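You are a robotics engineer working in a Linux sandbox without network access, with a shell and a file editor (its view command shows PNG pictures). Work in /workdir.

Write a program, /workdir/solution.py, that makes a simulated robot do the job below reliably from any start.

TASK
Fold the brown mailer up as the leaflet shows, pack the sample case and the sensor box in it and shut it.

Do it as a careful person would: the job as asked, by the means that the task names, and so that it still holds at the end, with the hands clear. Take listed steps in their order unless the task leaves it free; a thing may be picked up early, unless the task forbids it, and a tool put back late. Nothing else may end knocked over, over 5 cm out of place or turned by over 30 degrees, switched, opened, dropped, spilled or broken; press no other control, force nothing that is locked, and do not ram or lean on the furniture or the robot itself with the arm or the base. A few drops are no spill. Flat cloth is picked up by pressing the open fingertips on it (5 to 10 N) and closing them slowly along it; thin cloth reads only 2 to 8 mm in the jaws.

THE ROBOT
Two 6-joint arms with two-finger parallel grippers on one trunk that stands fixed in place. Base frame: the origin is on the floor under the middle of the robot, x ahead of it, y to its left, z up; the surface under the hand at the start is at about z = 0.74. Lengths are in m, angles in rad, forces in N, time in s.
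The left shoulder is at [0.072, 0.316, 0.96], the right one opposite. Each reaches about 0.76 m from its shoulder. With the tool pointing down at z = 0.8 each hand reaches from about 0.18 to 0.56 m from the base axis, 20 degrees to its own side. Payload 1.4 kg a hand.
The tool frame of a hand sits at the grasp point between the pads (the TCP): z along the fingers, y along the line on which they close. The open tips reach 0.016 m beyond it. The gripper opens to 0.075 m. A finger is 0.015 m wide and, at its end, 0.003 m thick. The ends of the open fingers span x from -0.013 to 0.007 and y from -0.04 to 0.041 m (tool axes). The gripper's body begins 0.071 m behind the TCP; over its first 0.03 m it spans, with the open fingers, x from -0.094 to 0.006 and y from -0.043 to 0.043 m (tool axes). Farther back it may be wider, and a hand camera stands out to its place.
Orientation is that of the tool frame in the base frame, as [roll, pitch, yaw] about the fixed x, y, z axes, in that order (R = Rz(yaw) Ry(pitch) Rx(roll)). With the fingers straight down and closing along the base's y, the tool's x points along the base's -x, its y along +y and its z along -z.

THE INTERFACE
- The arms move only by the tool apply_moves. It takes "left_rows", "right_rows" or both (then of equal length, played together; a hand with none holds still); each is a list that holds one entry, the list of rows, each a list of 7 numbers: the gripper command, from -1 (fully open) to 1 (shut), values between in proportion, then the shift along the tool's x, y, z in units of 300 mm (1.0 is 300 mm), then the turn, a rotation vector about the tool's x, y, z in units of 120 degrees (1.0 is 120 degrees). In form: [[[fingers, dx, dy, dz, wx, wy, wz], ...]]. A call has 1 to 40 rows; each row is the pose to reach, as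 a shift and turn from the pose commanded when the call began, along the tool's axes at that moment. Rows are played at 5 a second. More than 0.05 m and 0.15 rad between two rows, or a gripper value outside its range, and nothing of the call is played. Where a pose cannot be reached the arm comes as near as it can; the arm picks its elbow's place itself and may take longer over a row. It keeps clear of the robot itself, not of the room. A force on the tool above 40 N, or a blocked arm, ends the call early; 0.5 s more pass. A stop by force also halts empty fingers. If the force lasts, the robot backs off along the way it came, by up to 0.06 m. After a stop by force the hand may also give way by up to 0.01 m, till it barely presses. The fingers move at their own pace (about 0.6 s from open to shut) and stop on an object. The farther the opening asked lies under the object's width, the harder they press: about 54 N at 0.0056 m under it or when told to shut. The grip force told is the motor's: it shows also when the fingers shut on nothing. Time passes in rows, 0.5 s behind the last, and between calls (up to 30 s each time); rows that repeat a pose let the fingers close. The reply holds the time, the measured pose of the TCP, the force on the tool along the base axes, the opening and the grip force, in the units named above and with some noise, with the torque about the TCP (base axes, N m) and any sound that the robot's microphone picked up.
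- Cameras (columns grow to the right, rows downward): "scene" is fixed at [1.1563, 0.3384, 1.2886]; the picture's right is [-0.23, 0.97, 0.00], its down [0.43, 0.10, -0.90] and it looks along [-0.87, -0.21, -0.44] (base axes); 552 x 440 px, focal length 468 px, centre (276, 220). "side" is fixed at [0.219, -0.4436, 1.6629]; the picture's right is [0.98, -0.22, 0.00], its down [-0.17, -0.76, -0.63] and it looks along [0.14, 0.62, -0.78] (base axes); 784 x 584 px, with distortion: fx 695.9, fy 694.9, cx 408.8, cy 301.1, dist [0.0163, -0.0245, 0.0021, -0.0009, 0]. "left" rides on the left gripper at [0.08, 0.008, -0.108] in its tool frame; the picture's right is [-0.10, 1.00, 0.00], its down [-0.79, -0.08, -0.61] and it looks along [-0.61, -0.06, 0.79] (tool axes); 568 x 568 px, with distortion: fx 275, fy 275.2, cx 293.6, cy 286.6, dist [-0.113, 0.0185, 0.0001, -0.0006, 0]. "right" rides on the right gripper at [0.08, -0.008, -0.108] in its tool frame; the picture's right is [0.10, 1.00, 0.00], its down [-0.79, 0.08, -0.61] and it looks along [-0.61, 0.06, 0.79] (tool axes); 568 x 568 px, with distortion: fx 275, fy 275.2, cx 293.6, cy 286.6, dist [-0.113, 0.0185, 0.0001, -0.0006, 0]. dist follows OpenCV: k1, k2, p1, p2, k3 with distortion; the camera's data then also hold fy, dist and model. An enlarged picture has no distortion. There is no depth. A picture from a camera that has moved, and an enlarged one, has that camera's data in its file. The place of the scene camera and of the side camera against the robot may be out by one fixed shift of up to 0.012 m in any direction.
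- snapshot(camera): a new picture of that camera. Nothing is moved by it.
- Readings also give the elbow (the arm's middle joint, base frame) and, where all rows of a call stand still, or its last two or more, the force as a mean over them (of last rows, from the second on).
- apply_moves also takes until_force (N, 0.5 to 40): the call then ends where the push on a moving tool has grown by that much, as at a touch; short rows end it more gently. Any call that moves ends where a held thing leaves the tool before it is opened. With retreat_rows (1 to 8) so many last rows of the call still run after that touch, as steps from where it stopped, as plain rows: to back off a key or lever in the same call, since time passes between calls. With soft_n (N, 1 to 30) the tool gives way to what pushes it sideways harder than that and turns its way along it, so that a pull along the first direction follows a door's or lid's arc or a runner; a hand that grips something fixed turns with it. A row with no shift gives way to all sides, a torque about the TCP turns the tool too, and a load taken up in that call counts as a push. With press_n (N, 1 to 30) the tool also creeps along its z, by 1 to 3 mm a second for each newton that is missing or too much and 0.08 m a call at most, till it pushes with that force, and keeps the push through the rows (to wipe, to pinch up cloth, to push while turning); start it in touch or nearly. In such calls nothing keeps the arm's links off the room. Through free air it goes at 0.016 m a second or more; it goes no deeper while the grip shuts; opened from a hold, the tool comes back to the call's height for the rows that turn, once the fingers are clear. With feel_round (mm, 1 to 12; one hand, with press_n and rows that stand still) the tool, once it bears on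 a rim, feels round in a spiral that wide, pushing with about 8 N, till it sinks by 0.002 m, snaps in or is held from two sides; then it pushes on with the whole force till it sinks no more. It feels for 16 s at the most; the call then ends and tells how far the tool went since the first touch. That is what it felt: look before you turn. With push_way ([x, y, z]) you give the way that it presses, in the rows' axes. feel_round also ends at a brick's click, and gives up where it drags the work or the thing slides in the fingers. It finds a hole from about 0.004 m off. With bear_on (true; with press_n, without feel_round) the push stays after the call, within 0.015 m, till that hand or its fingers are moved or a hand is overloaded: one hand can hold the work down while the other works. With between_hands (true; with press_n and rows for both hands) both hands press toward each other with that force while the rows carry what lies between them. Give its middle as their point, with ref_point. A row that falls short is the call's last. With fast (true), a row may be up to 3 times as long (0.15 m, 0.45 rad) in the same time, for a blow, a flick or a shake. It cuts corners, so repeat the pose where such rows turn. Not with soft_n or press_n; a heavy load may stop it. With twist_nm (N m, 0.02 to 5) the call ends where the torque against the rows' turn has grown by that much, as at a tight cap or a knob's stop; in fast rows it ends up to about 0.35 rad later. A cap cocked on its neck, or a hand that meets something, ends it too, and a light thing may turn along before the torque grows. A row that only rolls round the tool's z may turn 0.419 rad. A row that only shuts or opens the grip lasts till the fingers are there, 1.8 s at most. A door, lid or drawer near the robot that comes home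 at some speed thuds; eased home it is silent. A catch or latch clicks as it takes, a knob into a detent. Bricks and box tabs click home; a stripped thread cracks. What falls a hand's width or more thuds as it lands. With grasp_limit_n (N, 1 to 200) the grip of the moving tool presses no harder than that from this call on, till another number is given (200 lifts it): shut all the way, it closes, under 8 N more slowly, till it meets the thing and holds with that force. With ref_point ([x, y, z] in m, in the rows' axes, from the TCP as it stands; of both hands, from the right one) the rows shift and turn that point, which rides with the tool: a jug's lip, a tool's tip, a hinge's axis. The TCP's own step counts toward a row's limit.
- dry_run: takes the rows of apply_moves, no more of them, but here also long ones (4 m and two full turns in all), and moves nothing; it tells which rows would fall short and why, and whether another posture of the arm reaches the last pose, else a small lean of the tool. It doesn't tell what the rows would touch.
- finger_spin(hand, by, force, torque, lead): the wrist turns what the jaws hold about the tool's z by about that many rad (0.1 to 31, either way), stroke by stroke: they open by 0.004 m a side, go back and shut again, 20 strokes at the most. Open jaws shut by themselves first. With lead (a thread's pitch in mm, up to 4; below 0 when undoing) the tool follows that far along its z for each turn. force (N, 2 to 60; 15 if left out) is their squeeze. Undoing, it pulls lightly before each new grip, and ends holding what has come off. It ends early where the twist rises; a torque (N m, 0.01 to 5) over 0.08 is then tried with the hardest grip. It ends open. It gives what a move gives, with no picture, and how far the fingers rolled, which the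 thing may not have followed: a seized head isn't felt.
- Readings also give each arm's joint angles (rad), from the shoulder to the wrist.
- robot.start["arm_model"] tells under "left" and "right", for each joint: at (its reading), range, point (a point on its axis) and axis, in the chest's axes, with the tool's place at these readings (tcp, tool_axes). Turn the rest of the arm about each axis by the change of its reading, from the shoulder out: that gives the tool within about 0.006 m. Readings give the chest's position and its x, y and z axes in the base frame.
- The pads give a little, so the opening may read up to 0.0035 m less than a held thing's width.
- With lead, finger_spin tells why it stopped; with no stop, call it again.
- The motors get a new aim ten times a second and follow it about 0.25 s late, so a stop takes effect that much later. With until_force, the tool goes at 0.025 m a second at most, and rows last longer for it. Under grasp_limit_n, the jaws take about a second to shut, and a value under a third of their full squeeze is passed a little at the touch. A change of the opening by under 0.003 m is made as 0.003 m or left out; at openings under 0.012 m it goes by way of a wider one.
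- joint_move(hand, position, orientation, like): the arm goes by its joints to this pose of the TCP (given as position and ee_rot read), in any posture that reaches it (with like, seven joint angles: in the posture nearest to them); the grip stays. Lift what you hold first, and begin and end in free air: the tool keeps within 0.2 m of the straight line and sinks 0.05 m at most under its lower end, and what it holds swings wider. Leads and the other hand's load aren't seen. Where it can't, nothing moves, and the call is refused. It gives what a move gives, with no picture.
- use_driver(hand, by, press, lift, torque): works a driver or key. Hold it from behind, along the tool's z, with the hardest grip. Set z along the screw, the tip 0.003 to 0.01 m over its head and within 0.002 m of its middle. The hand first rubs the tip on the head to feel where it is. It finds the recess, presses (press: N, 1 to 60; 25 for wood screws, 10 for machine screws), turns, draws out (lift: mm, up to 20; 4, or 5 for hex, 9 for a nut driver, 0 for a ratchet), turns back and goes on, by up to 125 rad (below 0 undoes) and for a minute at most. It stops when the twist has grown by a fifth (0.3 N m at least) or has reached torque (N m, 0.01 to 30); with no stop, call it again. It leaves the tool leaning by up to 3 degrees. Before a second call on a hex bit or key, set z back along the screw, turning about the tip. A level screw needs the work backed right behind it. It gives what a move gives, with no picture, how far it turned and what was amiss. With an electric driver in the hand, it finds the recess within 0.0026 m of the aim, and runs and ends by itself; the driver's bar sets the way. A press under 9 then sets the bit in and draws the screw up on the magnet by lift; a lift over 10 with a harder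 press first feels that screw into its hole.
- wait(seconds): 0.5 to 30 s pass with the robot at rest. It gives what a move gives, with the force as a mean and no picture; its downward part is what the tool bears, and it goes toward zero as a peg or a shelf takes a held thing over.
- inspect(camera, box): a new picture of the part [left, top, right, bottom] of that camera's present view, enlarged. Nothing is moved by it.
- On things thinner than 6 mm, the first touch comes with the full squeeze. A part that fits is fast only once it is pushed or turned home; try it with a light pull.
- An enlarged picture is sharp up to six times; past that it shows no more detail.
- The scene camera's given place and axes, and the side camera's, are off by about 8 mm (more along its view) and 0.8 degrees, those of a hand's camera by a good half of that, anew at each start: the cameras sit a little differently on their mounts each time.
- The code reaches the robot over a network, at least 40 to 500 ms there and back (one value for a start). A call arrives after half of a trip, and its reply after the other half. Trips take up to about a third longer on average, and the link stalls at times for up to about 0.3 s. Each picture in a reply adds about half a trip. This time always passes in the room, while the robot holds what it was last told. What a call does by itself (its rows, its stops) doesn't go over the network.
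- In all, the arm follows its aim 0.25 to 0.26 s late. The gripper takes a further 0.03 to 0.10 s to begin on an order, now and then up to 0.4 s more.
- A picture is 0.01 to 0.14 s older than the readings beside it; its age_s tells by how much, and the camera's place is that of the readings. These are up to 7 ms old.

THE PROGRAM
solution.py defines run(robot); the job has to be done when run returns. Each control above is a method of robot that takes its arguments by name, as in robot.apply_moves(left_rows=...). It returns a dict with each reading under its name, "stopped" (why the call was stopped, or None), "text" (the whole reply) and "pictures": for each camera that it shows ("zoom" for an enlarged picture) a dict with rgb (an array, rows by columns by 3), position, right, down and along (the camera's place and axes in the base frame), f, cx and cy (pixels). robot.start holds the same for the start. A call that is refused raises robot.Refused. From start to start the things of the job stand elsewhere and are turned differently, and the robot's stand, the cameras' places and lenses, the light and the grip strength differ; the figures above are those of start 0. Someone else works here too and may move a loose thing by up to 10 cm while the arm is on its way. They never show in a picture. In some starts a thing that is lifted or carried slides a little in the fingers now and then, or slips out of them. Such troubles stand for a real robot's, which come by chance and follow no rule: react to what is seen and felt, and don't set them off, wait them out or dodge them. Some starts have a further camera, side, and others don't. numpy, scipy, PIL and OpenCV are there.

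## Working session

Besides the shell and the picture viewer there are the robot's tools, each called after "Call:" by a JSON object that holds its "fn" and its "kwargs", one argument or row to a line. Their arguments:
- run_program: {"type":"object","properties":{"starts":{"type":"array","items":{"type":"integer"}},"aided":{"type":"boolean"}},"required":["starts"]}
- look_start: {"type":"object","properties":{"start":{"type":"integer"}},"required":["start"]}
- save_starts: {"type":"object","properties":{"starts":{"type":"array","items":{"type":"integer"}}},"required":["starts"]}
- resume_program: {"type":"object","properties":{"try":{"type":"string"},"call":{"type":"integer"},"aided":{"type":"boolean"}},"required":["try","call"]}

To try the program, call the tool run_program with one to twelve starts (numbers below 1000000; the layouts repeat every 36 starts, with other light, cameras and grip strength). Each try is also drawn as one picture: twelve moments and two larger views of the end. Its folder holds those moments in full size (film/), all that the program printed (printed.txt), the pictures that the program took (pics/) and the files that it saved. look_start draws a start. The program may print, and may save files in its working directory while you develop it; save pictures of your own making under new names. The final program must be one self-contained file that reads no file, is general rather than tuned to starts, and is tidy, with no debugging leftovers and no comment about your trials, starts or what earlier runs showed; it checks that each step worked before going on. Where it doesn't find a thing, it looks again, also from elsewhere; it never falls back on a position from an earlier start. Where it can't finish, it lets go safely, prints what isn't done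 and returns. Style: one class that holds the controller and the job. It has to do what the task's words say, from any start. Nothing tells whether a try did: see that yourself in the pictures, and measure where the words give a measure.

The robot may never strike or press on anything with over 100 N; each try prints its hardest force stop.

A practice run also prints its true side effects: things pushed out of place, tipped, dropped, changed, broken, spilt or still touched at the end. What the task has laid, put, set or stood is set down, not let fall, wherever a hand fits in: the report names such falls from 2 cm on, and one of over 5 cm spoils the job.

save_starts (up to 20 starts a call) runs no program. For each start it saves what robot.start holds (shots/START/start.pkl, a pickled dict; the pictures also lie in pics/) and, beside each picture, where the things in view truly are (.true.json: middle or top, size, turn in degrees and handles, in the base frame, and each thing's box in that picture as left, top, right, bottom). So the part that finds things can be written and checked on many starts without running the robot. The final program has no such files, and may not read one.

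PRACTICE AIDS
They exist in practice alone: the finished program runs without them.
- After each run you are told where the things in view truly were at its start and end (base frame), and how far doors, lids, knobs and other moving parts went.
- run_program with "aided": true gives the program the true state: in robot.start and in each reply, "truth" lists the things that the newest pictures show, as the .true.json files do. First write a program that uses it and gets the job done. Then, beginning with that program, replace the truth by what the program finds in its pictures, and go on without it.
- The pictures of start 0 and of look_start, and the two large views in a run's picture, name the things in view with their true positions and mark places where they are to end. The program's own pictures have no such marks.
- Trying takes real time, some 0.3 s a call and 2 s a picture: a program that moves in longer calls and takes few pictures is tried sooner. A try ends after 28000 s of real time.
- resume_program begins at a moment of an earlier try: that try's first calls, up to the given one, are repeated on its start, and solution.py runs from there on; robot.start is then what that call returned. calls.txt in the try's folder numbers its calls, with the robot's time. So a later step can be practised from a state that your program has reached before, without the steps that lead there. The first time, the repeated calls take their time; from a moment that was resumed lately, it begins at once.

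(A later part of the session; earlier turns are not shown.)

View /workdir/tmp/a.png

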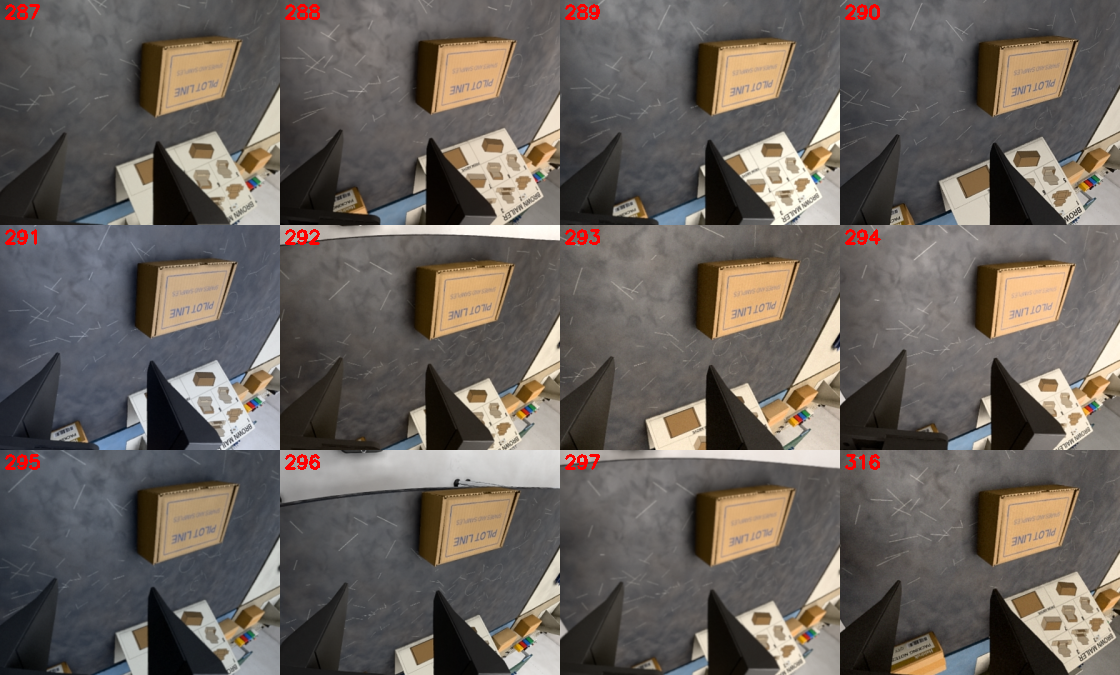

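View /workdir/runs/176_start287/film.png

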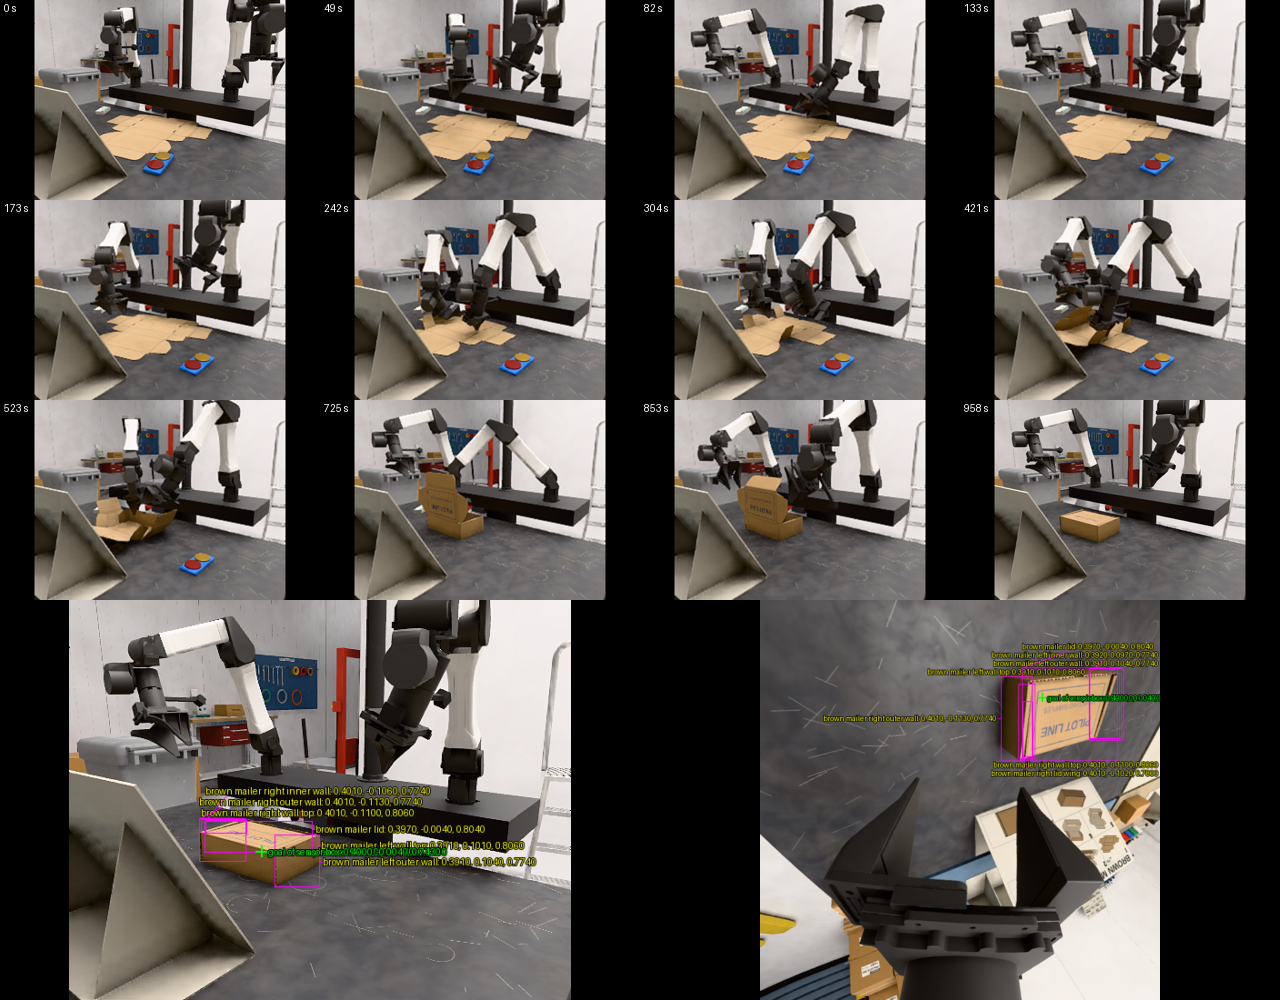

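View /workdir/runs/176_start295/film.png

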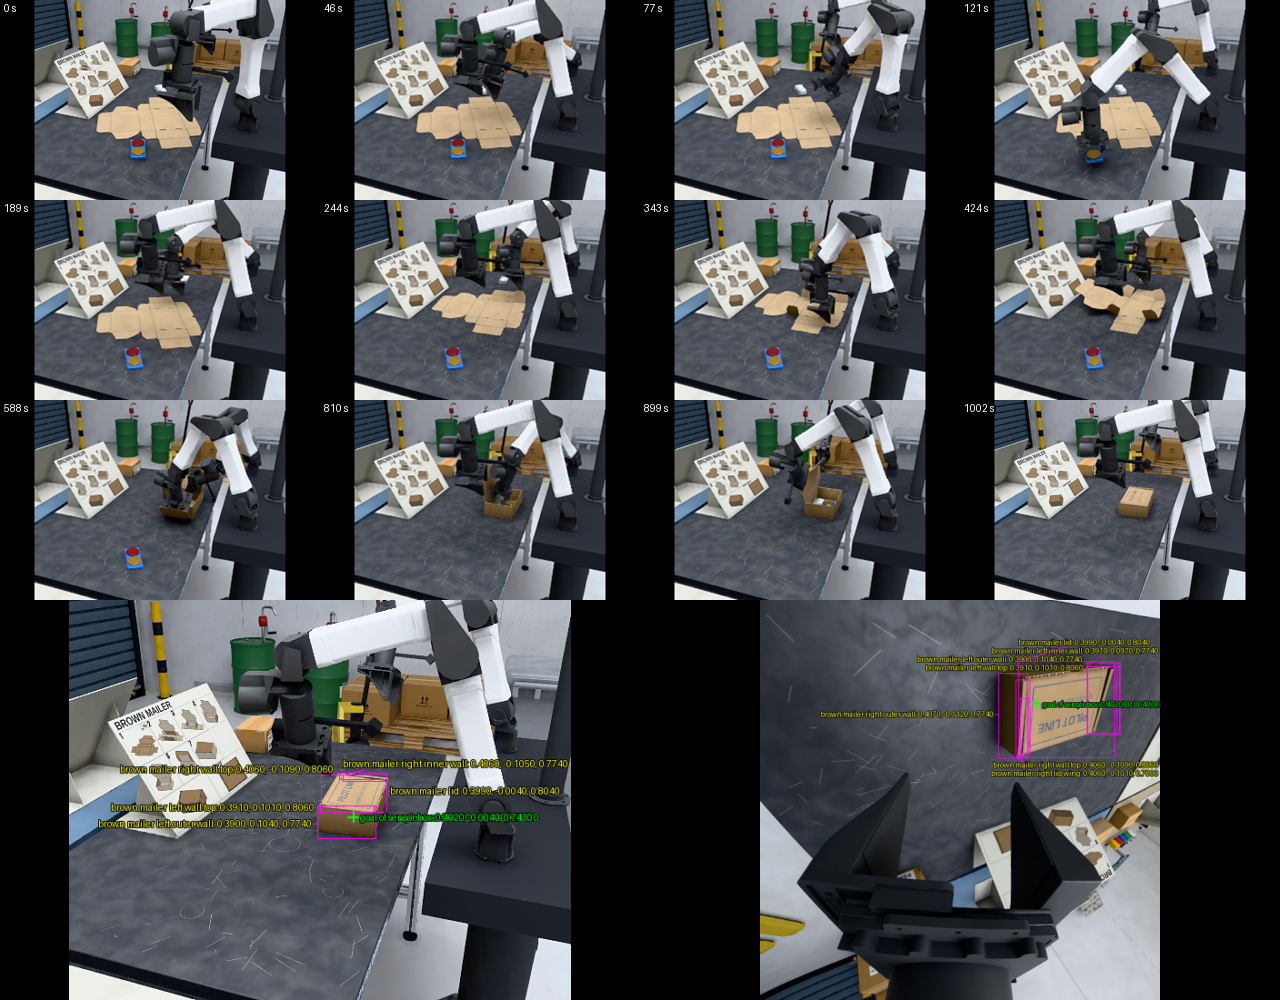

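```bash
cd /workdir; python3 - <<'Q'
import glob,cv2,numpy as np
rows=[]
for n in (287,295):
    fs=sorted([f for f in glob.glob(f'runs/176_start{n}/pics/*') if f.endswith(('png','jpg'))],key=lambda p:int(p.split('/')[-1].split('_')[0]))[-14:-2]
    ims=[]
    for f in fs:
        im=cv2.resize(cv2.imread(f),(220,220),interpolation=cv2.INTER_AREA); cv2.putText(im,f'{n} '+f.split('/')[-1][:9],(4,14),0,0.45,(0,0,255),1); ims.append(im)
    rows+=[np.hstack(ims[:6]),np.hstack(ims[6:])]
cv2.imwrite('tmp/b.png',np.vstack(rows))
Q
grep -nE "^(import|from) |open\(|truth|#" solution.py | head -60; grep -c "^class " solution.py; grep -nE "^class |^def run" solution.py; python3 -m pyflakes solution.py 2>&1 | head
```

```text
7:import contextlib
8:import itertools
9:import operator
10:import re
12:import cv2
13:import numpy as np
23:# ---------------------------------------------------------------- poses
97:# ---------------------------------------------------------------- the arms
109:# What the motors do not read, as mean and spread: joint offsets, sag per N m, backlash, shift and
110:# turn of the shoulder, link lengths, shift and turn of the camera on its mount.
220:# ---------------------------------------------------------------- the mailer and its contents
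252:# The scene is one vector: the mailer's x, y and yaw, its hinge angles, each item's x, y, yaw and z,
253:# and how far the mailer has tipped onto its lid.
329:# The ways in which the loose folds can come to rest, group by group. A lowered lid has its wings between the walls.
338:# Panels that are creased while the blank lies flat: a point on the hinge, how far out the edge is,
339:# the radius, tilt and end of the finger's sweep, the push on the edge, and the angle that the panel springs back to.
358:# ---------------------------------------------------------------- seeing
642:# ---------------------------------------------------------------- the robot at work
671:            # Whatever its flaws, an arm reads true to a few mm in the middle of its range.
676:    # ------------------------------------------------------------ readings and what is believed
748:    # ------------------------------------------------------------ moving
1014:    # ------------------------------------------------------------ looking
1157:    # ------------------------------------------------------------ finding things
1277:    # ------------------------------------------------------------ handling the items
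1472:    # ------------------------------------------------------------ the flat blank
1755:    # ------------------------------------------------------------ the walls
2045:    # ------------------------------------------------------------ packing
2183:    # ------------------------------------------------------------ the lid
2343:    # ------------------------------------------------------------ the job
1
652:class Packer:
2360:def run(robot):
python3.13: No module named pyflakes
```

View /workdir/tmp/b.png

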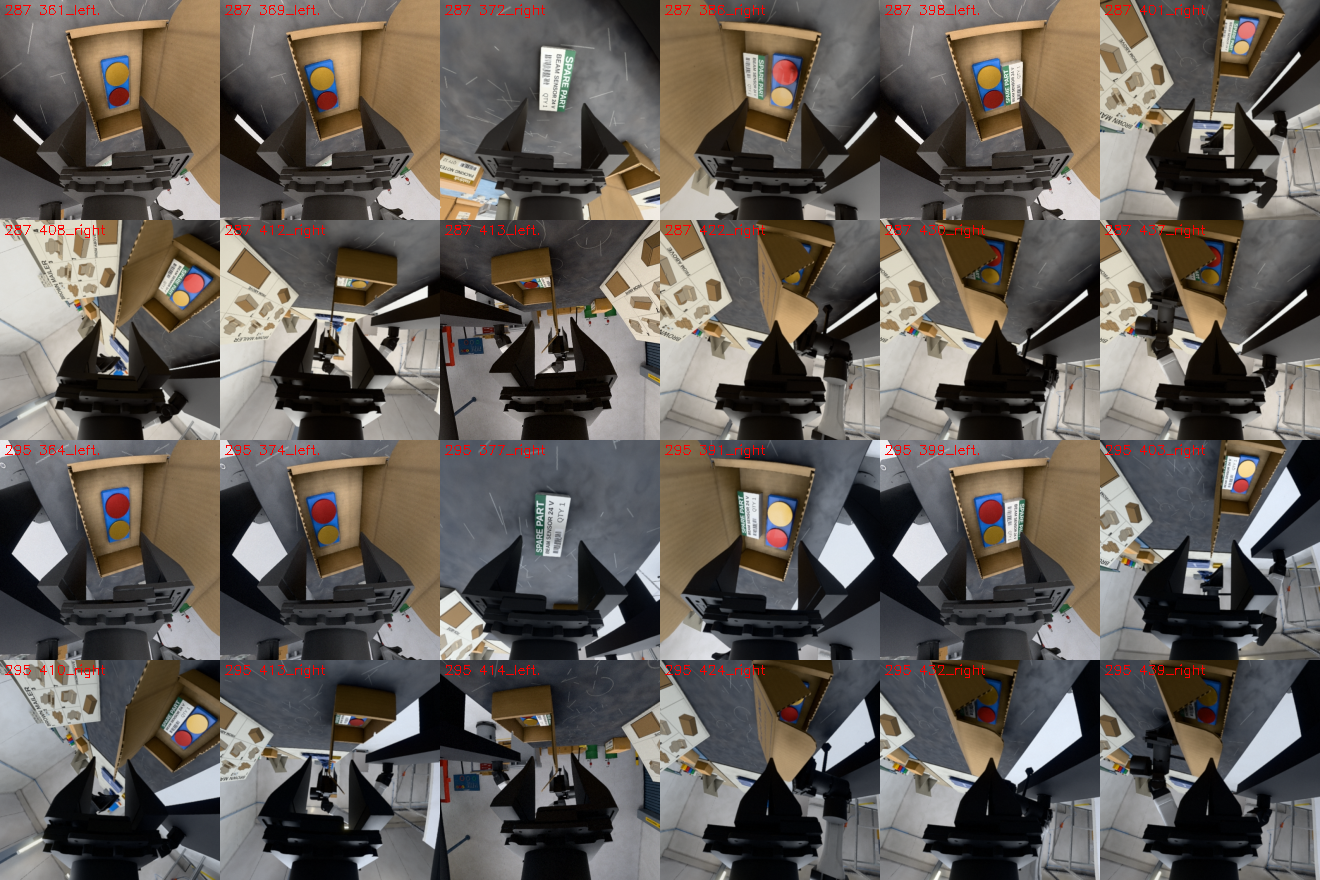

